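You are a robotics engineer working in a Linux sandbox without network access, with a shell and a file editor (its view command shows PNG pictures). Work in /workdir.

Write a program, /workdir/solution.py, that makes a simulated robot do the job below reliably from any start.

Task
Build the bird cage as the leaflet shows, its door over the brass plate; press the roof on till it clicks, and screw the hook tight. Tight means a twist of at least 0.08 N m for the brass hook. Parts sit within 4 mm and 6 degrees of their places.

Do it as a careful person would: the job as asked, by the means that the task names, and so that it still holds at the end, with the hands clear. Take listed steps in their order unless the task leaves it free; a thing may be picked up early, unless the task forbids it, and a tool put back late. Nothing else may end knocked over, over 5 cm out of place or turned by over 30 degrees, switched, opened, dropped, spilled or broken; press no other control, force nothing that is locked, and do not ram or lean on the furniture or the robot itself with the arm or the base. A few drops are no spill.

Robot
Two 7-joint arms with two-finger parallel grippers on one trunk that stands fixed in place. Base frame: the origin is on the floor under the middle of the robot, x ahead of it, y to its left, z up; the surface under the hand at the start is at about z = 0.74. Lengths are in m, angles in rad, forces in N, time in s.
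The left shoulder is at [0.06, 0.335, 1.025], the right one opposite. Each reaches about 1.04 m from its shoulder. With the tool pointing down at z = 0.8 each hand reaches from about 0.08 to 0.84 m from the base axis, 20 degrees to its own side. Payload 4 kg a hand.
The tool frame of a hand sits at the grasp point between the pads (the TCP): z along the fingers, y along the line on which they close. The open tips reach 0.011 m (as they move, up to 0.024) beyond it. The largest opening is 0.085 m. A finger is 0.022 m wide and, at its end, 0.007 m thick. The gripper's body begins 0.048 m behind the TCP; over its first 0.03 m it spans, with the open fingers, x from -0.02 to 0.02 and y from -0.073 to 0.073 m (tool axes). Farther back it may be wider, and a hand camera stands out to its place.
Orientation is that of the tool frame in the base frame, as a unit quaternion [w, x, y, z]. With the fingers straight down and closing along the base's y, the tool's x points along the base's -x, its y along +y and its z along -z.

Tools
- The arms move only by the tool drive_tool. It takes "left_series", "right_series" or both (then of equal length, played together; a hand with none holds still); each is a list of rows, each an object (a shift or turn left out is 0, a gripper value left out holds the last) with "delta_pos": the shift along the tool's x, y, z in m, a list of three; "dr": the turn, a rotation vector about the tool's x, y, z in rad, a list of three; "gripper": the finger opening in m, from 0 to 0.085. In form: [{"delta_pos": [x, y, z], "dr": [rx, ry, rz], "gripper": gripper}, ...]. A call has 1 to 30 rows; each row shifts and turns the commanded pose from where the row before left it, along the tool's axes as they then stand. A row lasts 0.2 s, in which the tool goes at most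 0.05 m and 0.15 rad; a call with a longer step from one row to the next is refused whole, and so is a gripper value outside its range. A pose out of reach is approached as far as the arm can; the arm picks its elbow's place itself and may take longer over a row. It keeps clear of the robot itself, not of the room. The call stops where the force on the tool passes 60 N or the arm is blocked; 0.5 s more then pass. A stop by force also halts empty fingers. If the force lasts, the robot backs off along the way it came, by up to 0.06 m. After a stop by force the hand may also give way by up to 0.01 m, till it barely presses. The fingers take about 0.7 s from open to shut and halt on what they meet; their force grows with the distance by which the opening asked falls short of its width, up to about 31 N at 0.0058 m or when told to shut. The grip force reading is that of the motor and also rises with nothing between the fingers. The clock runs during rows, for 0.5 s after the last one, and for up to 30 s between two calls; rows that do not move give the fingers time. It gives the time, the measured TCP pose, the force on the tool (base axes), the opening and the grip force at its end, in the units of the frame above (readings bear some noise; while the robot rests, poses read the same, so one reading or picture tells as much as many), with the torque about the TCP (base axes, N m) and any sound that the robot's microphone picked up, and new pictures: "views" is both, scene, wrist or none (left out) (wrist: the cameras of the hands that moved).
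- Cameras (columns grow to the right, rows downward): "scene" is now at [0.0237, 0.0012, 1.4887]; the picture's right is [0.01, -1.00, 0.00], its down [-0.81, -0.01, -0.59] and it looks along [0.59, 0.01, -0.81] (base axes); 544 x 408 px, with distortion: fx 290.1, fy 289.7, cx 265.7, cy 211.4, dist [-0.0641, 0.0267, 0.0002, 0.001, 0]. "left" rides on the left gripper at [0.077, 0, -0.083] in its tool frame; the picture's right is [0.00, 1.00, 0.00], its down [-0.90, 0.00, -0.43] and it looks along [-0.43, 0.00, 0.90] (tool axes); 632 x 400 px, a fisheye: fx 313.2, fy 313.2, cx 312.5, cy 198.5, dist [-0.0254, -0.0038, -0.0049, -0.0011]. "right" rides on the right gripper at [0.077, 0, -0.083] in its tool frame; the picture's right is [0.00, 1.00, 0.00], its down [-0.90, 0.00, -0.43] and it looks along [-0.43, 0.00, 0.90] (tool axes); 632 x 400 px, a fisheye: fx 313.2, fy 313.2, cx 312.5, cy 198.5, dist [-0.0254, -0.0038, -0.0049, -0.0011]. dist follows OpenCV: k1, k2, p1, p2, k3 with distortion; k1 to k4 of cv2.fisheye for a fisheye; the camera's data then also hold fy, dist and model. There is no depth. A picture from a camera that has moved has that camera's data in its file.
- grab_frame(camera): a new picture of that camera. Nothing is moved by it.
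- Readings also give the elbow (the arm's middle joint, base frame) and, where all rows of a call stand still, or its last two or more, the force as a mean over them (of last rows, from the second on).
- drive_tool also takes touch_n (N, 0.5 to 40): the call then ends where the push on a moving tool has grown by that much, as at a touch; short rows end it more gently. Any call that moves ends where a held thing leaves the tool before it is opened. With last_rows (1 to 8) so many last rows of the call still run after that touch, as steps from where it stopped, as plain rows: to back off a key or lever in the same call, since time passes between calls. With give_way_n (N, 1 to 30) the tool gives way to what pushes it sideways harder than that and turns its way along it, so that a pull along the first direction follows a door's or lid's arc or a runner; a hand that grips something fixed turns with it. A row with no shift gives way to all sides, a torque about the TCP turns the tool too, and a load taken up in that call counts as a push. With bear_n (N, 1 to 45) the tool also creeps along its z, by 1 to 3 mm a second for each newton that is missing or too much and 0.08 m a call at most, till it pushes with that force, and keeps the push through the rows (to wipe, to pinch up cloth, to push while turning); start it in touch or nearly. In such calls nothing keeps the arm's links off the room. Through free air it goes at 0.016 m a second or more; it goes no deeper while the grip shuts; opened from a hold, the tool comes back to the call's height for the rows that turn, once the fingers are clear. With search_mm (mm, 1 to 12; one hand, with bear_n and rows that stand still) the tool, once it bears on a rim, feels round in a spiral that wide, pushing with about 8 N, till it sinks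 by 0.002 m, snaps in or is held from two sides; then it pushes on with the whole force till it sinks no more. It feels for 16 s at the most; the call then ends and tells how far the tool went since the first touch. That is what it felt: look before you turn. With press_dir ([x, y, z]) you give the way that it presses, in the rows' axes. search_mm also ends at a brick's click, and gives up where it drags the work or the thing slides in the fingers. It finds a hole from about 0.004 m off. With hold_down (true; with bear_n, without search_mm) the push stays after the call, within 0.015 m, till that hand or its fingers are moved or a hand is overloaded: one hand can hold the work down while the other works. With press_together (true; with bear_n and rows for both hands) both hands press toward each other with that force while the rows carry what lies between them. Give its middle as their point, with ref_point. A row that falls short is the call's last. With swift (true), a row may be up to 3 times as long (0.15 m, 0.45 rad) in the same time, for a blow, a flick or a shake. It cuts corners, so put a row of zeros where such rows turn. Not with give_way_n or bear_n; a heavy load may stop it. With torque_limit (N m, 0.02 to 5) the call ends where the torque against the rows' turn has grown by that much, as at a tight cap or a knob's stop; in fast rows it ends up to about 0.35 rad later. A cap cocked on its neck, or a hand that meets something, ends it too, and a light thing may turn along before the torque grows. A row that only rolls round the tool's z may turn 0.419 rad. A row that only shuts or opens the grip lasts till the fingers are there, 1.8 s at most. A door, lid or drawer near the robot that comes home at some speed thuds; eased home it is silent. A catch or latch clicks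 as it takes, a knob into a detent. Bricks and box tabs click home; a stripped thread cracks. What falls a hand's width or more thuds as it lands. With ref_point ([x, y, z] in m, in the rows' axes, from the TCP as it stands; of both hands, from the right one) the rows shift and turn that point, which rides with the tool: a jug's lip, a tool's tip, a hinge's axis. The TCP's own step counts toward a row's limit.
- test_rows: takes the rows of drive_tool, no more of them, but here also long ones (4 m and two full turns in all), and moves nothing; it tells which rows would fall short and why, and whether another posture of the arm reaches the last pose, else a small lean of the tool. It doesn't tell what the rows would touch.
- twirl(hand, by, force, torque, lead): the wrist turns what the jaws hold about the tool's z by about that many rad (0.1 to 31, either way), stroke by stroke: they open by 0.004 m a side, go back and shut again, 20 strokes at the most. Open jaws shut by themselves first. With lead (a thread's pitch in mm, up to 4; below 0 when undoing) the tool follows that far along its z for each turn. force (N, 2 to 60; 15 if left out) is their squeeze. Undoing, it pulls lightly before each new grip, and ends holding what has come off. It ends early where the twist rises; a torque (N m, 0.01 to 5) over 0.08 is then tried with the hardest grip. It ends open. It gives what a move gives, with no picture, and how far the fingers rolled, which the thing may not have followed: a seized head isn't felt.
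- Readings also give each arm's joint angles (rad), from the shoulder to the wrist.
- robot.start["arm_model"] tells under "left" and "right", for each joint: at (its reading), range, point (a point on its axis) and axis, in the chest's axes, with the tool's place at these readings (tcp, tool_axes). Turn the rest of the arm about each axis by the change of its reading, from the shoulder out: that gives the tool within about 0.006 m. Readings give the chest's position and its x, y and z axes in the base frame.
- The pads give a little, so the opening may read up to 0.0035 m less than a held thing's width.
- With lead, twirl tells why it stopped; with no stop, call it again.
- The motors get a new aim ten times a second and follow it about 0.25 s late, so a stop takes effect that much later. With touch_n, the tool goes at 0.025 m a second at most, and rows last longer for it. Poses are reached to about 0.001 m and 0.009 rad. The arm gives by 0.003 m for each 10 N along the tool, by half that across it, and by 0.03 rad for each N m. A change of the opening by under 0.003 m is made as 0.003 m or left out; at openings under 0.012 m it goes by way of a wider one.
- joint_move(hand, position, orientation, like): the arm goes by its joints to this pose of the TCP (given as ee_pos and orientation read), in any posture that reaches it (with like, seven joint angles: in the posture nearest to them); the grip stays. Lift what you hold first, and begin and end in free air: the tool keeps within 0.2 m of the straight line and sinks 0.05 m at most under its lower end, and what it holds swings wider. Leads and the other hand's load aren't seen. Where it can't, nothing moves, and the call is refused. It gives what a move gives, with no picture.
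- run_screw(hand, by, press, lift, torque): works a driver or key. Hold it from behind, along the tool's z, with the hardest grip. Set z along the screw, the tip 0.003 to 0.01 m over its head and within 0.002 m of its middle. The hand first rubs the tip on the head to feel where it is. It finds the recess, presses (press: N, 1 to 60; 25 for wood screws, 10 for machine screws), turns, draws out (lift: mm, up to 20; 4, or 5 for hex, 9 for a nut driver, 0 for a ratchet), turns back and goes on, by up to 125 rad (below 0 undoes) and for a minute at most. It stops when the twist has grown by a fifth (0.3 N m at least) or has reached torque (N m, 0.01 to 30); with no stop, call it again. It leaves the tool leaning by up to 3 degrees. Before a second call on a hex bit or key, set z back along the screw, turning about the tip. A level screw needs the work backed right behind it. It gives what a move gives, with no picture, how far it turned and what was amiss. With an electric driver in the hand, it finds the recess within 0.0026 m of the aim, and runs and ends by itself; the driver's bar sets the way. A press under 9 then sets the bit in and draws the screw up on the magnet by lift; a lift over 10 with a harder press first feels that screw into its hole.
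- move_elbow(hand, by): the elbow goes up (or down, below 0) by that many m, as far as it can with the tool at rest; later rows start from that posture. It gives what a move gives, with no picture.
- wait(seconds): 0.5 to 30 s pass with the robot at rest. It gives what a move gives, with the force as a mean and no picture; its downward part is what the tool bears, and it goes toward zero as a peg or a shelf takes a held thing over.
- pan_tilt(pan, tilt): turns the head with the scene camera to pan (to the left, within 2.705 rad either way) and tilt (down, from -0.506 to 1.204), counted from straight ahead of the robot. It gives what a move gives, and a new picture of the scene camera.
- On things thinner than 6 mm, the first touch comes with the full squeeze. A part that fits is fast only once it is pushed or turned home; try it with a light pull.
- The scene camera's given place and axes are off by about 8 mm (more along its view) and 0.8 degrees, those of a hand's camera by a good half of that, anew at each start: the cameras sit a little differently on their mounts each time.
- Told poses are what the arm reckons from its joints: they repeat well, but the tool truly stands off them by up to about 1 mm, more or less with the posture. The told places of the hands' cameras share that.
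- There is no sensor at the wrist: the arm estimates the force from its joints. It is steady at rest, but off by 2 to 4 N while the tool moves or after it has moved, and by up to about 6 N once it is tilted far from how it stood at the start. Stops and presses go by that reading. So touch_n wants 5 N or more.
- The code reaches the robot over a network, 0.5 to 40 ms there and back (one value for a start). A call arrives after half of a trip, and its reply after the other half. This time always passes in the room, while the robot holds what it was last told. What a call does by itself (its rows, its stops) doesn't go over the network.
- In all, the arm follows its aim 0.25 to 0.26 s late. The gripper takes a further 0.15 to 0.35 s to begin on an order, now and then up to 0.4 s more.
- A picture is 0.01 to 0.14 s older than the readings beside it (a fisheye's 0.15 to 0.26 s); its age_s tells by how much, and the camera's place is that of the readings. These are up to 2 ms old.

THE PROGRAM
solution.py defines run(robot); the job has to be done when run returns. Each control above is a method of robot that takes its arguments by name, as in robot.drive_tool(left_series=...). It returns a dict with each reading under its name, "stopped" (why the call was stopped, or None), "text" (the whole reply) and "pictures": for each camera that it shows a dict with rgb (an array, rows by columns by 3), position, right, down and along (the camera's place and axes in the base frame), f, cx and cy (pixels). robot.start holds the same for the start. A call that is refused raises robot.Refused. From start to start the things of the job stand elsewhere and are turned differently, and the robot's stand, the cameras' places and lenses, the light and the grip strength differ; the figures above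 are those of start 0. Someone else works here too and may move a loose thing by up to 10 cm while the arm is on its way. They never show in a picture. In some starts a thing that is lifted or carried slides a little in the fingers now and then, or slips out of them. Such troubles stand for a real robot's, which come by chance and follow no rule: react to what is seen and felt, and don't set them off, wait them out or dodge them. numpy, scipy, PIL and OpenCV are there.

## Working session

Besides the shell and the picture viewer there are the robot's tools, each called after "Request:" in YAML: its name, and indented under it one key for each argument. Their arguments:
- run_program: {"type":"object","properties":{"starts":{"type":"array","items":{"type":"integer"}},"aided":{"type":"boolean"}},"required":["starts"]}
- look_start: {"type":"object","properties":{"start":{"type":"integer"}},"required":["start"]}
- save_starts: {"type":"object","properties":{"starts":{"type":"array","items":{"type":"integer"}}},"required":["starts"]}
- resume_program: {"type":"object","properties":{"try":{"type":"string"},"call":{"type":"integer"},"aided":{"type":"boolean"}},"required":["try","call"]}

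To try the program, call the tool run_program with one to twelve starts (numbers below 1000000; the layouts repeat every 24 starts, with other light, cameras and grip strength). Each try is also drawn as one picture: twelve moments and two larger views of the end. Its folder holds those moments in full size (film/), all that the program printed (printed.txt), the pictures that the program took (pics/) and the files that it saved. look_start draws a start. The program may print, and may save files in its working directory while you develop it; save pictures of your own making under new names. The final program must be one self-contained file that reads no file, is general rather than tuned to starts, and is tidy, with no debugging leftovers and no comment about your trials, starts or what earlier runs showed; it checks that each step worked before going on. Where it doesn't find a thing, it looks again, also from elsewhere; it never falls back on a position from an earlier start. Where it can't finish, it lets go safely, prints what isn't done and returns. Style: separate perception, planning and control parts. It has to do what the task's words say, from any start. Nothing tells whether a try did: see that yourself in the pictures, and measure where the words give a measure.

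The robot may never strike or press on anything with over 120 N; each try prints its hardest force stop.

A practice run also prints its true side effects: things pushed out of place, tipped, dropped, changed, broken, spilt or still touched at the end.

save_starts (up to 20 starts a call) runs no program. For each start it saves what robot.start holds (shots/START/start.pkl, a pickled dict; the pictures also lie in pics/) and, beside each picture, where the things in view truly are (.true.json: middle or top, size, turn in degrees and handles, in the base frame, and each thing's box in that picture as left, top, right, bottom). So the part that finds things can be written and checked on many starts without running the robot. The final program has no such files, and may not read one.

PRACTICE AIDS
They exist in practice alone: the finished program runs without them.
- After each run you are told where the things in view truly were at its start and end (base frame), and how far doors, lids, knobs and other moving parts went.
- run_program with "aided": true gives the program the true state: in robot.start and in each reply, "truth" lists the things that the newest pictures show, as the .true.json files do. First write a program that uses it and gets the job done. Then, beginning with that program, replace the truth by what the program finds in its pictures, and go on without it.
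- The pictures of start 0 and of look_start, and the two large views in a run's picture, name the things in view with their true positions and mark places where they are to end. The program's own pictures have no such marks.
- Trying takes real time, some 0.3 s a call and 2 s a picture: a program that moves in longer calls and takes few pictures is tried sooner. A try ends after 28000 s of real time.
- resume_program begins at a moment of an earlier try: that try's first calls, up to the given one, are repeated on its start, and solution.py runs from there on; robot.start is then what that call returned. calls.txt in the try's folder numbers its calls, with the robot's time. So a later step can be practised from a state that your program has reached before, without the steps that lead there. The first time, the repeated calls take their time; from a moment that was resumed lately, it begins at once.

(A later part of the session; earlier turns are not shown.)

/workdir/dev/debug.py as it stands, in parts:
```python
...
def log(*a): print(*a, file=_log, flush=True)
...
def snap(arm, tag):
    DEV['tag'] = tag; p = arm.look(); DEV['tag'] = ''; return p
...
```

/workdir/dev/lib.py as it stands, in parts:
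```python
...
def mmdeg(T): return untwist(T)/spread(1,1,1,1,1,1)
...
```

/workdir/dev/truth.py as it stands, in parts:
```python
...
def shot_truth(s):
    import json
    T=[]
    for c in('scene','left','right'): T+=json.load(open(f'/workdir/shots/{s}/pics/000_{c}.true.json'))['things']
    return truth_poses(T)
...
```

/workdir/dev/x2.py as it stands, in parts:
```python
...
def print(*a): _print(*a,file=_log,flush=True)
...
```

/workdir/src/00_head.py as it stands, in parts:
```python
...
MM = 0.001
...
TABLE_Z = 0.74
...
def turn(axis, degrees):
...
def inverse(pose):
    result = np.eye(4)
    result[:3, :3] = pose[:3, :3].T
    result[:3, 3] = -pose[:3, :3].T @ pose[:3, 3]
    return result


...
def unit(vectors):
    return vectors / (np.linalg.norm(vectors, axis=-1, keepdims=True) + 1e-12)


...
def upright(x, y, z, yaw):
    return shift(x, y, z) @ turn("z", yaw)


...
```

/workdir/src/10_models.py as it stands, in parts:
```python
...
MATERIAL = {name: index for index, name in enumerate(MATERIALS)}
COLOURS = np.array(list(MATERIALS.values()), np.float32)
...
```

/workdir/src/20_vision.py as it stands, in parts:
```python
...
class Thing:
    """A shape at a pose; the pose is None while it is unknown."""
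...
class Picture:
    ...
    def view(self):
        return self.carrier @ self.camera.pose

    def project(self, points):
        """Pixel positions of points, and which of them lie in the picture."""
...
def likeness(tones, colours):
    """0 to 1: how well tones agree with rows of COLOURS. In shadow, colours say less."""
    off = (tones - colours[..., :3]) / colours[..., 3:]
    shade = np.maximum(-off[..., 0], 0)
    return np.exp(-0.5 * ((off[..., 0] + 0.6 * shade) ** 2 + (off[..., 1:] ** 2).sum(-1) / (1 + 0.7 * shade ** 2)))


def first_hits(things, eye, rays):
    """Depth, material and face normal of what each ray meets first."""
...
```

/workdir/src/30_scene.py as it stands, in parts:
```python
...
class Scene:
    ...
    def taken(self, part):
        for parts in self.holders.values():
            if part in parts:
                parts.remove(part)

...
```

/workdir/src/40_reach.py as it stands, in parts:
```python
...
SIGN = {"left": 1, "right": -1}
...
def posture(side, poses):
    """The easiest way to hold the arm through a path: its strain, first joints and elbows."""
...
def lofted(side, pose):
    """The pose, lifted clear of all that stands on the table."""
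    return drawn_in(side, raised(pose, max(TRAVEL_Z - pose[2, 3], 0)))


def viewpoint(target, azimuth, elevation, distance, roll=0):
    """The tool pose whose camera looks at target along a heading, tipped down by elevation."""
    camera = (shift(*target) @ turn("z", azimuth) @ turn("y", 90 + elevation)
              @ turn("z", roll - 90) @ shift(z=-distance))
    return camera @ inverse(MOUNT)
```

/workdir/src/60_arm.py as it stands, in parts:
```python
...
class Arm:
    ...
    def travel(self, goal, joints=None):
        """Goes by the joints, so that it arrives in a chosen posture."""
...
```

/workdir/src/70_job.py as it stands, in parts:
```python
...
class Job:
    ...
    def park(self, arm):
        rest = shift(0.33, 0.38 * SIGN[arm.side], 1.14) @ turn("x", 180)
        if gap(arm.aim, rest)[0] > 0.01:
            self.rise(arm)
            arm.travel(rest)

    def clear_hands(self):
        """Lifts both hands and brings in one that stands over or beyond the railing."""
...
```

```bash
cd /workdir && grep '^@\|>>' runs/021_start0/log.txt | cut -c1-220; cat runs/021_start0/printed.txt
```

```text
@ open yaw 20.5 [2.7, 0.0, 0.6] [-0.21, 0.6, 0.06] 0.038 [(179.0, [0.612, -0.016, 1.004]), (-91.0, [0.612, -0.016, 0.834])]
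@ shut yaw 20.5 [2.6, -0.2, 1.1] [-0.21, 0.57, 0.05] 0.0256 [(179.0, [0.612, -0.016, 1.004]), (-91.0, [0.612, -0.016, 0.834])]
@ 0 yaw 19.5 [2.7, -0.1, 1.1] [-0.24, 0.56, 0.17] 0.0256 [(178.0, [0.612, -0.016, 1.004]), (-91.0, [0.612, -0.016, 0.834])]
@ 1 yaw 18.1 [2.6, -0.2, 1.1] [-0.25, 0.49, 0.2] 0.0256 [(176.0, [0.612, -0.016, 1.004]), (-91.0, [0.612, -0.016, 0.834])]
@ 2 yaw 16.3 [2.8, 0.1, 0.6] [-0.29, 0.6, 0.14] 0.0256 [(175.0, [0.612, -0.016, 1.004]), (-91.0, [0.612, -0.016, 0.834])]
@ 3 yaw 15.1 [2.6, -0.1, 0.2] [-0.32, 0.56, 0.14] 0.0256 [(173.0, [0.612, -0.016, 1.004]), (-91.0, [0.612, -0.016, 0.834])]
@ 4 yaw 13.5 [2.1, -0.4, 0.2] [-0.29, 0.53, 0.2] 0.0256 [(173.0, [0.612, -0.016, 1.004]), (-91.0, [0.612, -0.016, 0.834])]
@ 5 yaw 12.2 [2.4, 0.3, 0.9] [-0.28, 0.51, 0.26] 0.0256 [(173.0, [0.612, -0.016, 1.004]), (-91.0, [0.612, -0.016, 0.834])]
@ 6 yaw 10.6 [3.1, 0.6, 0.9] [-0.3, 0.51, 0.3] 0.0256 [(173.0, [0.612, -0.016, 1.004]), (-91.0, [0.612, -0.016, 0.834])]
@ 7 yaw 9.2 [2.1, 0.6, 0.3] [-0.27, 0.38, 0.28] 0.0256 [(173.0, [0.612, -0.016, 1.004]), (-91.0, [0.612, -0.016, 0.834])]
@ 8 yaw 7.9 [2.0, 0.3, 0.6] [-0.29, 0.38, 0.37] 0.0256 [(173.0, [0.612, -0.016, 1.004]), (-91.0, [0.612, -0.016, 0.834])]
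@ 9 yaw 6.2 [1.5, -0.3, 0.6] [-0.24, 0.28, 0.41] 0.0256 [(173.0, [0.612, -0.016, 1.004]), (-91.0, [0.612, -0.016, 0.834])]
@ 10 yaw 4.7 [1.0, -0.5, 0.3] [-0.3, 0.36, 0.36] 0.0256 [(173.0, [0.612, -0.016, 1.004]), (-91.0, [0.612, -0.016, 0.834])]
@ 11 yaw 3.2 [1.9, -0.9, 0.2] [-0.11, 0.37, 0.29] 0.0256 [(172.0, [0.612, -0.016, 1.004]), (-91.0, [0.612, -0.016, 0.834])]
@ 12 yaw 1.7 [1.2, -1.0, 0.5] [-0.15, 0.31, 0.33] 0.0256 [(172.0, [0.612, -0.016, 1.004]), (-91.0, [0.612, -0.016, 0.834])]
@ 13 yaw 0.2 [1.2, -0.7, 0.8] [-0.18, 0.36, 0.31] 0.0256 [(172.0, [0.612, -0.016, 1.004]), (-91.0, [0.612, -0.016, 0.834])]
@ 14 yaw -1.2 [0.9, -0.9, 0.8] [-0.13, 0.25, 0.22] 0.026 [(172.0, [0.612, -0.016, 1.004]), (-91.0, [0.612, -0.016, 0.834])]
@ 15 yaw -3.0 [1.1, -0.9, 0.1] [-0.08, 0.27, 0.2] 0.026 [(172.0, [0.612, -0.016, 1.004]), (-91.0, [0.612, -0.016, 0.834])]
@ 16 yaw -4.5 [1.4, -0.6, 0.2] [-0.17, 0.31, 0.27] 0.026 [(172.0, [0.612, -0.016, 1.004]), (-91.0, [0.612, -0.016, 0.834])]
@ 17 yaw -5.8 [1.1, -1.0, 0.5] [-0.11, 0.27, 0.23] 0.026 [(172.0, [0.612, -0.016, 1.004]), (-91.0, [0.612, -0.016, 0.834])]
@ 18 yaw -7.4 [0.9, -1.0, 0.7] [-0.03, 0.23, 0.21] 0.026 [(172.0, [0.612, -0.016, 1.004]), (-91.0, [0.612, -0.016, 0.834])]
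@ 19 yaw -8.9 [1.1, -0.6, 0.8] [-0.11, 0.21, 0.17] 0.026 [(172.0, [0.612, -0.016, 1.004]), (-91.0, [0.612, -0.016, 0.834])]
@ 20 yaw -13.1 [0.7, -0.4, 0.5] [-0.11, -0.05, 0.12] 0.026 [(173.0, [0.612, -0.016, 1.004]), (-91.0, [0.612, -0.016, 0.834])]
@ 21 yaw -17.1 [0.4, -0.7, 0.7] [-0.08, 0.21, 0.1] 0.0256 [(173.0, [0.612, -0.016, 1.004]), (-91.0, [0.612, -0.016, 0.834])]
@ 22 yaw -21.2 [1.1, -0.6, 0.4] [-0.07, 0.19, 0.05] 0.0256 [(173.0, [0.612, -0.016, 1.004]), (-91.0, [0.612, -0.016, 0.834])]
@ 23 yaw -25.1 [1.1, -1.1, 0.2] [-0.02, 0.25, 0.04] 0.0256 [(173.0, [0.612, -0.016, 1.004]), (-91.0, [0.612, -0.016, 0.834])]
@ 24 yaw -28.7 [0.4, -0.5, 0.4] [-0.21, 0.27, 0.13] 0.0256 [(172.0, [0.612, -0.016, 1.004]), (-91.0, [0.612, -0.016, 0.834])]
@ 25 yaw -32.9 [-1.2, 1.0, 1.1] [-0.18, 0.31, 0.06] 0.0256 [(172.0, [0.612, -0.016, 1.004]), (-91.0, [0.612, -0.016, 0.834])]
@ 26 yaw -36.7 [-0.3, -0.3, 1.3] [-0.18, 0.07, 0.0] 0.0256 [(172.0, [0.612, -0.016, 1.004]), (-91.0, [0.612, -0.016, 0.834])]
@ 27 yaw -40.7 [-0.6, -0.7, 1.0] [-0.2, 0.13, 0.03] 0.0252 [(172.0, [0.612, -0.016, 1.004]), (-91.0, [0.612, -0.016, 0.834])]
@ 28 yaw -44.8 [0.6, -0.4, 0.8] [-0.17, 0.08, 0.03] 0.0256 [(172.0, [0.612, -0.016, 1.004]), (-91.0, [0.612, -0.016, 0.834])]
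@ 29 yaw -49.0 [-0.8, -0.5, 0.7] [0.01, -0.03, 0.17] 0.026 [(172.0, [0.612, -0.016, 1.004]), (-91.0, [0.612, -0.016, 0.834])]
@ 30 yaw -52.4 [0.9, 0.7, 0.7] [0.07, 0.06, 0.38] 0.026 [(172.0, [0.612, -0.016, 1.004]), (-91.0, [0.612, -0.016, 0.834])]
@ 31 yaw -56.2 [-2.2, -3.1, 0.7] [0.37, 0.22, 0.62] 0.0269 [(171.0, [0.612, -0.016, 1.004]), (-92.0, [0.612, -0.016, 0.834])]
```

```bash
cd /workdir
python3 - <<'E'
exec(open('/workdir/dev/lib.py').read())
for n in range(12):
    P=shot_truth(n); d=P['sliding door'][0]; h=P['brass hook'][0]
    print(n,mmdeg(inverse(d)@h), {k:len(v) for k,v in P.items() if len(v)>1})
E
cat > src/25_search.py <<'E'
# ======================================================================================
# Perception: searching the whole table by colour
# ======================================================================================

class Chart:
    """Views from above, at any height, of how well the pictures' colours suit each material."""
    CELL = 0.004
    LEVEL = 0.008
    X, Y = np.meshgrid(np.arange(0.28, 1.1, CELL), np.arange(-0.72, 0.7, CELL), indexing="ij")
    RIM = 42        # cells around the part of the table that is searched

    def __init__(self, pictures):
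        self.odds = {picture: self._odds(picture) for picture in pictures}
        self.layers = {}

    @staticmethod
    def _odds(picture):
        """Log odds of each material at each pixel; 0 where the hand hides the view."""
        tones = picture.tones(cv2.GaussianBlur(picture.rgb, (0, 0), 0.7))
        likely = np.array([likeness(tones, colour) for colour in COLOURS]) + 0.02
        rivals = likely[[MATERIAL[name] for name in ("table", "wood", "bamboo", "brass", "green", "china")]]
        odds = np.log(0.2 + likely / rivals.mean(0)).astype(np.float32)
        a, b = np.meshgrid(np.arange(-1.1, 1.1, 0.02), np.arange(-0.1, 0.7, 0.02))
        rays = np.c_[np.sin(a.ravel()) * np.cos(b.ravel()), np.sin(b.ravel()), np.cos(a.ravel()) * np.cos(b.ravel())]
        eye, rays = picture.view[:3, 3], rays @ picture.view[:3, :3].T
        hidden = first_hits([Thing("hand", picture.pads, picture.tool)], eye, rays)[0] < 1
        clear = np.ones(odds.shape[1:], np.float32)
        for pixel in picture.project(eye + rays[hidden])[0]:
            cv2.circle(clear, np.rint(pixel).astype(int).tolist(), 9, 0, -1)
        return np.array([cv2.GaussianBlur(layer, (0, 0), 1.0) for layer in odds]) * clear

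    def layer(self, material, level):
        if level not in self.layers:
            points = np.dstack([self.X, self.Y, np.full_like(self.X, TABLE_Z + level * self.LEVEL)])
            total, weights = 0, 0.3
            for picture, odds in self.odds.items():
                pixels, inside = picture.project(points)
                pixels = np.clip(pixels, -10, 2000).astype(np.float32)
                weight = (inside * unit(picture.view[:3, 3] - points)[..., 2] ** 4).astype(np.float32)
                total = total + weight * np.array([cv2.remap(one, pixels, None, cv2.INTER_LINEAR) for one in odds])
                weights = weights + weight
            self.layers[level] = total / weights
        return self.layers[level][material]

    def _template(self, shape):
        """Points on a shape's top and on the table around it, about as many of each kind."""
        x, y = np.meshgrid(*(np.arange(shape.low[i] - 0.013, shape.high[i] + 0.014, 2 * MM) for i in (0, 1)))
        eye = np.array([0, 0, 9.0])
        rays = unit(np.c_[x.ravel(), y.ravel(), np.zeros(x.size)] - eye)
        depth, material, _ = first_hits([Thing("sought", shape, np.eye(4))], eye, rays)
        bare = material == MATERIAL["unknown"]
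        points = eye + rays * np.where(bare, 9 / -rays[:, 2], depth)[:, None]
        material[bare] = MATERIAL["table"]
        near, far = (cv2.dilate((~bare).reshape(x.shape).astype(np.uint8), np.ones((k, k))).ravel() for k in (5, 15))
        kinds = np.c_[material, np.rint(points[:, 2] / self.LEVEL).astype(int)]
        usable = ~bare | (far > near)
        chance, chosen = np.random.default_rng(0), []
        for kind in np.unique(kinds[usable], axis=0):
            members = np.flatnonzero(usable & (kinds == kind).all(1))
            chosen += list(chance.choice(members, min(int(1.2 * math.sqrt(len(members))), 50), replace=False))
        return points[chosen, :2], kinds[chosen]

    def places(self, shape, yaws, taken=()):
        """Yields the upright poses at which the colours suit the shape best, away from the points taken."""
        points, kinds = self._template(shape)
        rim, (rows, columns) = self.RIM, self.X.shape
        scores = np.zeros((len(yaws), rows - 2 * rim, columns - 2 * rim), np.float32)
        for score, yaw in zip(scores, yaws):
            cells = np.rint(points @ turn("z", yaw)[:2, :2].T / self.CELL).astype(int).clip(-rim, rim) + rim
            for (i, j), kind in zip(cells, kinds):
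                score += self.layer(*kind)[i:i + score.shape[0], j:j + score.shape[1]]
        x, y = self.X[rim:-rim, rim:-rim], self.Y[rim:-rim, rim:-rim]
        for point in taken:
            scores[:, np.hypot(x - point[0], y - point[1]) < 0.025] = -np.inf
        while scores.max() > 0:
            k, i, j = np.unravel_index(scores.argmax(), scores.shape)
            yield upright(x[i, j], y[i, j], TABLE_Z, yaws[k])
            alike = abs((np.array(yaws) - yaws[k] + 180) % 360 - 180) < 20
            scores[alike[:, None, None] & (np.hypot(x - x[i, j], y - y[i, j]) < 0.02)] = -np.inf


E
cat > dev/e10.py <<'E'
def run(robot):
    job = Job(robot)
    job.clear_hands()
    for arm in job.arms.values(): job.park(arm)
    for arm in job.arms.values():
        sign = SIGN[arm.side]
        arm.travel(viewpoint((0.64, sign * 0.24, 0.76), 0, 80, 0.42, 180)); snap(arm, 'over')
    middle = np.array([.615, -.02, .82])
    for arm in job.arms.values(): job.park(arm)
    for arm in job.arms.values():
        sign = SIGN[arm.side]
        for azimuth, elevation, roll in ((-10, 55, 180), (-75, 55, 135), (-35, 65, 0)):
            arm.travel(lofted(arm.side, viewpoint(middle, sign * azimuth, elevation, 0.36, sign * roll))); snap(arm, 'cal')
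        job.park(arm)
E
python3 - <<'E'
exec(open('/workdir/dev/lib.py').read())
for side in SIGN:
  for roll in (0,180):
    v=viewpoint((0.64, SIGN[side] * 0.24, 0.76), 0, 80, 0.42, roll); print(side,roll,v[:3,3],v[:3,2],posture(side,v)[:2])
E
```

```text
0 [70.  1.  0.  0.  0. 90.] {'side grille': 2, 'seed cup': 2}
1 [69.64 -0.04  0.    0.    0.   90.  ] {'side grille': 2, 'seed cup': 2}
2 [70.04 -0.07  0.    0.    0.   90.  ] {'side grille': 2, 'seed cup': 2}
3 [70.35  0.65  0.    0.    0.   90.  ] {'side grille': 2, 'seed cup': 2}
4 [69.48  0.87  0.    0.    0.   90.  ] {'side grille': 2, 'seed cup': 2}
5 [69.59  0.66  0.    0.    0.   90.  ] {'side grille': 2, 'seed cup': 2}
6 [70.75 -0.53  0.    0.    0.   90.  ] {'side grille': 2, 'seed cup': 2}
7 [69.41  0.31  0.    0.    0.   90.  ] {'side grille': 2, 'seed cup': 2}
8 [70.  1.  0.  0.  0. 90.] {'side grille': 2, 'seed cup': 2}
9 [69.69  0.58  0.    0.    0.   90.  ] {'side grille': 2, 'seed cup': 2}
10 [69.56  0.75  0.    0.    0.   90.  ] {'side grille': 2, 'seed cup': 2}
11 [70.44  0.13  0.    0.    0.   90.  ] {'side grille': 2, 'seed cup': 2}
left 0 [0.55 0.24 1.06] [ 0.58 -0.   -0.81] (np.float64(0.02540782722237916), array([ 0.29,  0.1 , -0.  ,  1.9 ,  0.32,  0.57, -0.51]))
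left 180 [0.62 0.24 1.07] [-0.27 -0.   -0.96] (inf, None)
right 0 [ 0.55 -0.24  1.06] [ 0.58 -0.   -0.81] (np.float64(0.025407827222379224), array([ 0.29,  0.1 , -0.  ,  1.9 ,  0.32,  0.57, -0.51]))
right 180 [ 0.62 -0.24  1.07] [-0.27 -0.   -0.96] (inf, None)
```

```bash
cd /workdir && ls && wc -l src/* dev/*
```

```text
dev
pics
runs
shots
solution.py
src
start0
tab.py
    97 src/00_head.py
   252 src/10_models.py
   311 src/20_vision.py
    81 src/25_search.py
    92 src/30_scene.py
    95 src/40_reach.py
   256 src/50_plans.py
    94 src/60_arm.py
   270 src/70_job.py
     1 dev/_st.py
    23 dev/aid.py
    44 dev/ba.py
     7 dev/build.py
    17 dev/c1.py
    11 dev/c2.py
     1 dev/cal0.pkl
     1 dev/cams0.pkl
    75 dev/debug.py
    20 dev/e1.py
    14 dev/e10.py
    19 dev/e2.py
    24 dev/e3.py
    25 dev/e4.py
    30 dev/e5.py
    28 dev/e6.py
    11 dev/e7.py
    18 dev/e8.py
    12 dev/e9.py
     5 dev/ed.py
    26 dev/f1.py
    32 dev/f10.py
    37 dev/f11.py
    16 dev/f12.py
    19 dev/f13.py
    15 dev/f2.py
     7 dev/f3.py
    11 dev/f4.py
    20 dev/f5.py
    21 dev/f6.py
    29 dev/f7.py
    12 dev/f8.py
    21 dev/f9.py
    26 dev/kin.py
     4 dev/lg.sh
   137 dev/lib.py
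    32 dev/meas.py
     8 dev/mkres.py
    11 dev/ov.py
    33 dev/p1.py
    19 dev/p2.py
    29 dev/truth.py
    39 dev/view.py
    95 dev/x2.py
    48 dev/xlib.py
  2681 total
```

```bash
cd /workdir && cat src/00_head.py src/10_models.py
```

```text
"""Builds the bird cage in the leaflet's order with two arms.

The file has four parts:
  models      the measured shapes of the kit's parts, the hand and the room
  perception  finds parts in the pictures and fits their poses to the edges seen
  planning    arm postures, grips and the place to which the grille rack is drawn
  control     arm moves, and the assembly steps with their checks

Poses are 4 x 4 matrices in the base frame, in metres. Shapes are written in millimetres.
"""
import itertools
import math
from collections import namedtuple
from functools import cached_property, lru_cache

import cv2
import numpy as np
from scipy.ndimage import gaussian_filter1d
from scipy.spatial.transform import Rotation

MM = 0.001
DEG = math.pi / 180
TABLE_Z = 0.74
UP = np.array([0.0, 0.0, 1.0])


def shift(x=0.0, y=0.0, z=0.0):
    pose = np.eye(4)
    pose[:3, 3] = x, y, z
    return pose


def turn(axis, degrees):
    i, j = {"x": (1, 2), "y": (2, 0), "z": (0, 1)}[axis]
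    pose = np.eye(4)
    pose[i, i] = pose[j, j] = math.cos(degrees * DEG)
    pose[j, i] = math.sin(degrees * DEG)
    pose[i, j] = -pose[j, i]
    return pose


def twist(six):
    """The pose of a shift and a rotation vector."""
    pose = shift(*six[:3])
    pose[:3, :3] = Rotation.from_rotvec(six[3:]).as_matrix()
    return pose


def untwist(pose):
    return np.r_[pose[:3, 3], Rotation.from_matrix(pose[:3, :3]).as_rotvec()]


def inverse(pose):
    result = np.eye(4)
    result[:3, :3] = pose[:3, :3].T
    result[:3, 3] = -pose[:3, :3].T @ pose[:3, 3]
    return result


def apply(pose, points):
    return np.asarray(points) @ pose[:3, :3].T + pose[:3, 3]


def unit(vectors):
    return vectors / (np.linalg.norm(vectors, axis=-1, keepdims=True) + 1e-12)


def raised(pose, height):
    return shift(z=height) @ pose


def yaw_of(pose):
    return math.atan2(pose[1, 0], pose[0, 0]) / DEG


def tilt_of(pose):
    return math.acos(min(1.0, pose[2, 2])) / DEG


def upright(x, y, z, yaw):
    return shift(x, y, z) @ turn("z", yaw)


def levelled(pose):
    return upright(*pose[:3, 3], yaw_of(pose))


def gap(a, b):
    """Distance (m) and angle (degrees) between two poses."""
    six = untwist(inverse(a) @ b)
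    return np.linalg.norm(six[:3]), np.linalg.norm(six[3:]) / DEG


def blend(a, b, share):
    return a @ twist(untwist(inverse(a) @ b) * share)


# ======================================================================================
# Models
# ======================================================================================

# Colour of each material against the table's grey: log brightness, log(R/B), log(G/R),
# then the spread of each.
MATERIALS = {
    "table": (0.0, 0.02, 0.0, 0.6, 0.14, 0.08),
    "wood": (-0.25, 0.73, -0.38, 0.7, 0.26, 0.12),
    "bamboo": (0.2, 0.62, -0.22, 0.6, 0.20, 0.08),
    "pine": (0.0, 0.44, -0.19, 0.6, 0.16, 0.08),
    "brass": (0.25, 1.05, -0.26, 0.6, 0.32, 0.10),
    "green": (-0.25, -0.19, 0.36, 0.7, 0.16, 0.16),
    "china": (0.6, 0.0, 0.0, 0.45, 0.16, 0.09),
    "blue": (0.0, -0.4, 0.08, 0.7, 0.4, 0.15),
    "rubber": (-0.6, 0.05, -0.02, 0.6, 0.2, 0.12),
    "steel": (0.25, 0.0, 0.0, 0.6, 0.2, 0.12),
    "hollow": (-0.4, 0.1, -0.03, 0.9, 0.5, 0.25),
    "unknown": (0.0, 0.0, 0.0, 3.0, 3.0, 3.0),
    "hand": (0.0, 0.0, 0.0, 3.0, 3.0, 3.0),
}
MATERIAL = {name: index for index, name in enumerate(MATERIALS)}
COLOURS = np.array(list(MATERIALS.values()), np.float32)

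Solid = namedtuple("Solid", "pose half round material traced")


def box(material, x, y, z, traced=True):
    spans = np.array([x, y, z], float) * MM
    return Solid(shift(*spans.mean(1)), abs(spans[:, 1] - spans[:, 0]) / 2, False, material, traced)


def rod(material, start, end, diameter, traced=True):
    start, end = np.array(start, float) * MM, np.array(end, float) * MM
    pose = shift(*(start + end) / 2)
    pose[:3, :3] = Rotation.align_vectors([end - start], [UP])[0].as_matrix()
    half = np.array([diameter * MM, diameter * MM, np.linalg.norm(end - start)]) / 2
    return Solid(pose, half, True, material, traced)


def disc(material, diameter, z, at=(0, 0), traced=True):
    return rod(material, (*at, z[0]), (*at, z[1]), diameter, traced)


def wire(material, points, diameter):
    return [rod(material, a, b, diameter) for a, b in zip(points, points[1:])]


def copies(solids, yaws):
    return [s._replace(pose=turn("z", yaw) @ s.pose) for yaw in yaws for s in solids]


def both(span):
    return [span, (-span[1], -span[0])]


class Shape:
    """A rigid thing made of boxes and cylinders, with points along its edges."""

    def __init__(self, solids, spacing=4.0):
        self.solids, self.spacing = solids, spacing
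        self.axes = np.array([s.pose[:3, :3] for s in solids])
        self.centres = np.array([s.pose[:3, 3] for s in solids])
        self.halves = np.array([s.half for s in solids])
        self.round = np.array([s.round for s in solids])
        self.materials = np.array([MATERIAL[s.material] for s in solids])
        extent = np.einsum("mij,mj->mi", abs(self.axes), self.halves)
        self.low, self.high = (self.centres - extent).min(0), (self.centres + extent).max(0)

    @cached_property
    def creases(self):
        return [edge for solid in self.solids if solid.traced for edge in self._creases(solid)]

    @cached_property
    def cloud(self):
        """Points all over the shape, for judging clearances."""
        points = [edge[0] for solid in self.solids for edge in self._creases(solid)]
        points += [s.pose[:3, 3] + np.outer(self._along(s.half[2]), s.pose[:3, 2]) for s in self.solids if s.round]
        points = np.vstack(points)
        return points[np.unique(np.floor(points / (6 * MM)), axis=0, return_index=True)[1]]

    def _along(self, half):
        count = int(2 * half / (self.spacing * MM))
        return ((np.arange(count) + 0.5) * 2 / max(count, 1) - 1) * max(half - MM, 0)

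    def _creases(self, solid):
        axes = solid.pose[:3, :3]
        if solid.round:
            if solid.half[0] > 4 * MM:
                count = int(2 * math.pi * solid.half[0] / (self.spacing * MM)) + 4
                angle = np.arange(count) * 2 * math.pi / count
                out = np.c_[np.cos(angle), np.sin(angle), np.zeros(count)]
                for end in (-1, 1):
                    points = (out + end * UP) * solid.half
                    yield apply(solid.pose, points), np.cross(UP, out) @ axes.T
            return
        for i in range(3):
            steps = self._along(solid.half[i])
            for signs in itertools.product((-1, 1), repeat=2):
                points = np.tile((signs[:i] + (0,) + signs[i:]) * solid.half, (len(steps), 1))
                points[:, i] = steps
                yield apply(solid.pose, points), np.tile(axes[:, i], (len(steps), 1))

    def distance(self, points, limit=0.03):
        """The distance to the nearest of the points, up to a limit; below 0 inside."""
        points = points[((points > self.low - limit) & (points < self.high + limit)).all(1)]
        local = abs((points - self.centres[:, None]) @ self.axes)
        local[self.round, :, 0] = np.hypot(local[self.round, :, 0], local[self.round, :, 1])
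        local[self.round, :, 1] = -1
        excess = local - self.halves[:, None]
        distances = np.linalg.norm(np.maximum(excess, 0), axis=2) + np.minimum(excess.max(2), 0)
        return distances.min(initial=limit)

    def edges(self, eye):
        """Edge points and their directions, with the outlines of cylinders seen from eye."""
        edges = list(self.creases)
        for solid in self.solids:
            if solid.round and solid.traced:
                axis, centre = solid.pose[:3, 2], solid.pose[:3, 3]
                side = unit(np.cross(axis, centre - eye)) * solid.half[0]
                line = centre + np.outer(self._along(solid.half[2]), axis)
                edges += [(line + sign * side, np.tile(axis, (len(line), 1))) for sign in (-1, 1)]
        return np.vstack([e[0] for e in edges]), np.vstack([e[1] for e in edges])

    def cast(self, eye, rays):
        """Depth, solid index and face normal of each ray's first hit."""
        start = np.einsum("mji,mj->mi", self.axes, eye - self.centres)[:, None]
        way = rays @ self.axes + 1e-12
        half = self.halves[:, None]
        near = (-np.sign(way) * half - start) / way
        far = (np.sign(way) * half - start) / way
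        curved = self.round
        a = (way[curved, :, :2] ** 2).sum(2)
        b = (way[curved, :, :2] * start[curved, :, :2]).sum(2)
        c = (start[curved, :, :2] ** 2).sum(2) - half[curved, :, 0] ** 2
        root = np.sqrt(np.maximum(b * b - a * c, 0))
        near[curved, :, :2] = ((-b - root) / a)[..., None]
        far[curved, :, :2] = ((-b + root) / a)[..., None]
        entry = near.max(2)
        entry[(entry >= far.min(2)) | (entry <= 0)] = np.inf
        first, each = entry.argmin(0), np.arange(len(rays))
        return entry[first, each], first, self.axes[first, :, near[first, each].argmax(1)]


GROOVE = 95.2 * MM      # from the cage's middle to the plane of a grille
SILL = 30 * MM          # the grilles stand this high in the frame
RECESS = 18 * MM        # and the floor pan this high
POST_TOP = 178.3 * MM
PIN_TOP = 188 * MM
PIN = 97.6              # mm from the middle to a pin or eyelet, along each axis
QUARTERS = (0, 90, 180, 270)

FRAME = Shape(
    [box("wood", (-107.2, 107.2), (-107.2, 107.2), (0, 10)),
     box("wood", (-80, 80), (-80, 80), (10, 18), traced=False),
     box("brass", (-106.8, -100.3), (-30, 30), (15, 28.5))]
    + copies([box("wood", (71.9, 106.2), (-106.2, 71.9), (10, 28)),
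              box("wood", (91.4, 104.1), (91.4, 104.1), (28, 178.4)),
              box("wood", (86.4, 91.4), (98.9, 104.1), (28, 178.4)),
              box("wood", (98.9, 104.1), (86.4, 91.4), (28, 178.4)),
              box("wood", (86.4, 91.5), (86.4, 91.5), (28, 178.4)),
              disc("brass", 6.3, (178.4, 188), (PIN, PIN))], QUARTERS), spacing=6)

PAN = Shape([box("green", (-69, 69), (-69, 69), (0, 3), traced=False)]
            + copies([box("green", (67.2, 70), (-63, 63), (0, 21.5))], QUARTERS), spacing=6)

GRILLE_TOP = 148 * MM
BARS = np.arange(-6, 7) * 12.5


def grille(extras, opening=0):
    """x runs along a grille, y through it and z up from its foot."""
    rails = [box("bamboo", (-90, 90), (-3, 3), (136, 148)),
             box("bamboo", (-81, 81), (-3, 3), (78, 84.5)),
             box("bamboo", (-81, 81), (-3, 3), (0, 10))]
    stiles = [box("bamboo", x, (-3, 3), (0, 136)) for x in both((81, 90))]
    bars = [rod("bamboo", (x, 0, 85 if abs(x) < opening else 10), (x, 0, 136), 3, traced=False)
            for x in BARS]
    return Shape(rails + stiles + bars + extras, spacing=5)


RING = np.array([43.5, 24.5, 82])       # middle of a cup ring on the back grille
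RING_ANGLES = np.linspace(0, 2 * math.pi, 17)

SIDE_GRILLE = grille([box("wood", (-11, 11), (3, 17), (64, 68))]
                     + [box("wood", x, (3, 17), (68, 82)) for x in both((7.5, 11))])
BACK_GRILLE = grille([part for side in (-1, 1) for part in wire(
    "brass", [RING * (side, 1, 1) + (18 * math.cos(a), 18 * math.sin(a), 0) for a in RING_ANGLES], 3)])
FRONT_GRILLE = grille([box("wood", (-34, 34), (-12.8, -3), (12, 15))]
                      + [box("wood", x, (-12.8, 2.8), (15, 69)) for x in both((30.5, 34.2))]
                      + [box("wood", x, (-12.8, -9.8), (15, 69)) for x in both((25.3, 30.5))], opening=28)

SHELF = 18 * MM         # top of each holder's base plate
SLOTS = np.array([-83.5, -35, 20, 75]) * MM
RACK = Shape([box("pine", (-100, 100), (-100, 100), (0, 18))]
             + [box("pine", x, (slot / MM + y[0], slot / MM + y[1]), (18, 50), traced=False)
                for slot in SLOTS for x in both((75, 92)) for y in both((3.5, 7.5))], spacing=6)

PERCH = Shape([rod("wood", (-90, 0, 0), (90, 0, 0), 12)])
PERCH_HOLDER = Shape([box("pine", (-80, 80), (-22, 22), (0, 18))]
                     + [box("pine", x, y, (18, 34), traced=False) for x in both((55, 66)) for y in both((6.5, 10))])

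CUP = Shape([disc("china", 28, (0, 13), traced=False), disc("blue", 37, (13, 28), traced=False),
             disc("china", 37, (28, 31)), disc("hollow", 30, (30, 31.05))], spacing=3)

DOOR = Shape([box("wood", (-29, 29), (-2.5, 2.5), (62.5, 72)), box("wood", (-22.2, 22.2), (-2.5, 2.5), (0, 8)),
              box("brass", (-6.8, 6.8), (-19.2, -2.5), (59.5, 71))]
             + [box("wood", x, (-2.5, 2.5), (0, 62.5)) for x in both((22.2, 29))]
             + [rod("bamboo", (x, 0, 8), (x, 0, 62.5), 3, traced=False) for x in (-11, 0, 11)], spacing=3)
DOOR_HOLDER = Shape([box("pine", (-64.8, 64.8), (-29.8, 29.8), (0, 17.5))]
                    + [box("pine", (-53.2, 3.2), y, (17.5, 42)) for y in both((4, 7))])

HOOK = Shape([disc("brass", 26, (0, 13))]
             + wire("brass", [(0, 0, 13), (0, 0, 26)]
                    + [(16.1 * math.cos(a * DEG), 0, 44.5 + 16.1 * math.sin(a * DEG)) for a in range(-60, 211, 30)], 5),
             spacing=3)

ROOF = Shape([disc("wood", 39.5, (31.5, 36.5)), disc("wood", 27.6, (36.5, 52)), disc("brass", 5.8, (52, 63))]
             + copies([box("wood", (89.2, 103.7), (-90, 90), (0, 10)),
                       disc("brass", 20.5, (0, 10.2), (PIN, PIN)),
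                       disc("hollow", 8.3, (9, 10.25), (PIN, PIN))]
                      + [rod("bamboo", (17, y / 5, 31), (92, y, 11), 3, traced=False) for y in np.arange(-6, 7) * 14.5],
                      QUARTERS))

TABLE = Shape([box("table", (430, 1120), (-600, 550), (700, 740), traced=False)])


def fingertip(opening):
    """How far the fingertips reach beyond the TCP at this opening."""
    return 0.0108 + math.sqrt(0.0575 ** 2 - (opening / 2 - 0.0057) ** 2) - 0.044


@lru_cache(maxsize=None)
def hand_shape(opening):
    """The gripper, its camera and the wrist, in the tool frame."""
    inner, tip = opening / 2 / MM, fingertip(opening) / MM
    hull = [box("hand", (-20, 20), (-42, 42), (-90, -48)), disc("hand", 78, (-310, -88)),
            box("hand", (-58, -36), (-15, 15), (-118, -78)), box("hand", (36, 100), (-15, 15), (-120, -78)),
            box("hand", (35, 78), (-47, 47), (-167, -133))]
    pads = []
    for side in (-1, 1):
        knuckle = (0, side * (54 + inner / 4), -59 - 0.6 * inner)
        pads += [box("rubber", (-11, 11), (side * inner, side * (inner + 1.5)), (tip - 37.5, tip))]
        hull += [box("steel", (-11, 11), (side * (inner + 1.5), side * (inner + 7)), (tip - 37.5, tip))]
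        hull += [box("hand", (-10, 10), (side * (inner + 7), side * (inner + 13.5)), (tip - 37, tip - 4)),
                 box("hand", (-14, 14), (side * (inner + 1), side * (inner + 29)), (tip - 51, tip - 37)),
                 rod("hand", (0, side * (inner + 24), tip - 43), knuckle, 16),
                 rod("hand", (0, side * 31, -80), np.add(knuckle, (0, side * 8, 0)), 20)]
        hull += [rod("hand", (x, side * (inner + 8), tip - 41), (x, side * 14, -72), 14) for x in (-13, 13)]
    return Shape(pads + [solid._replace(traced=False) for solid in hull], spacing=2)
```

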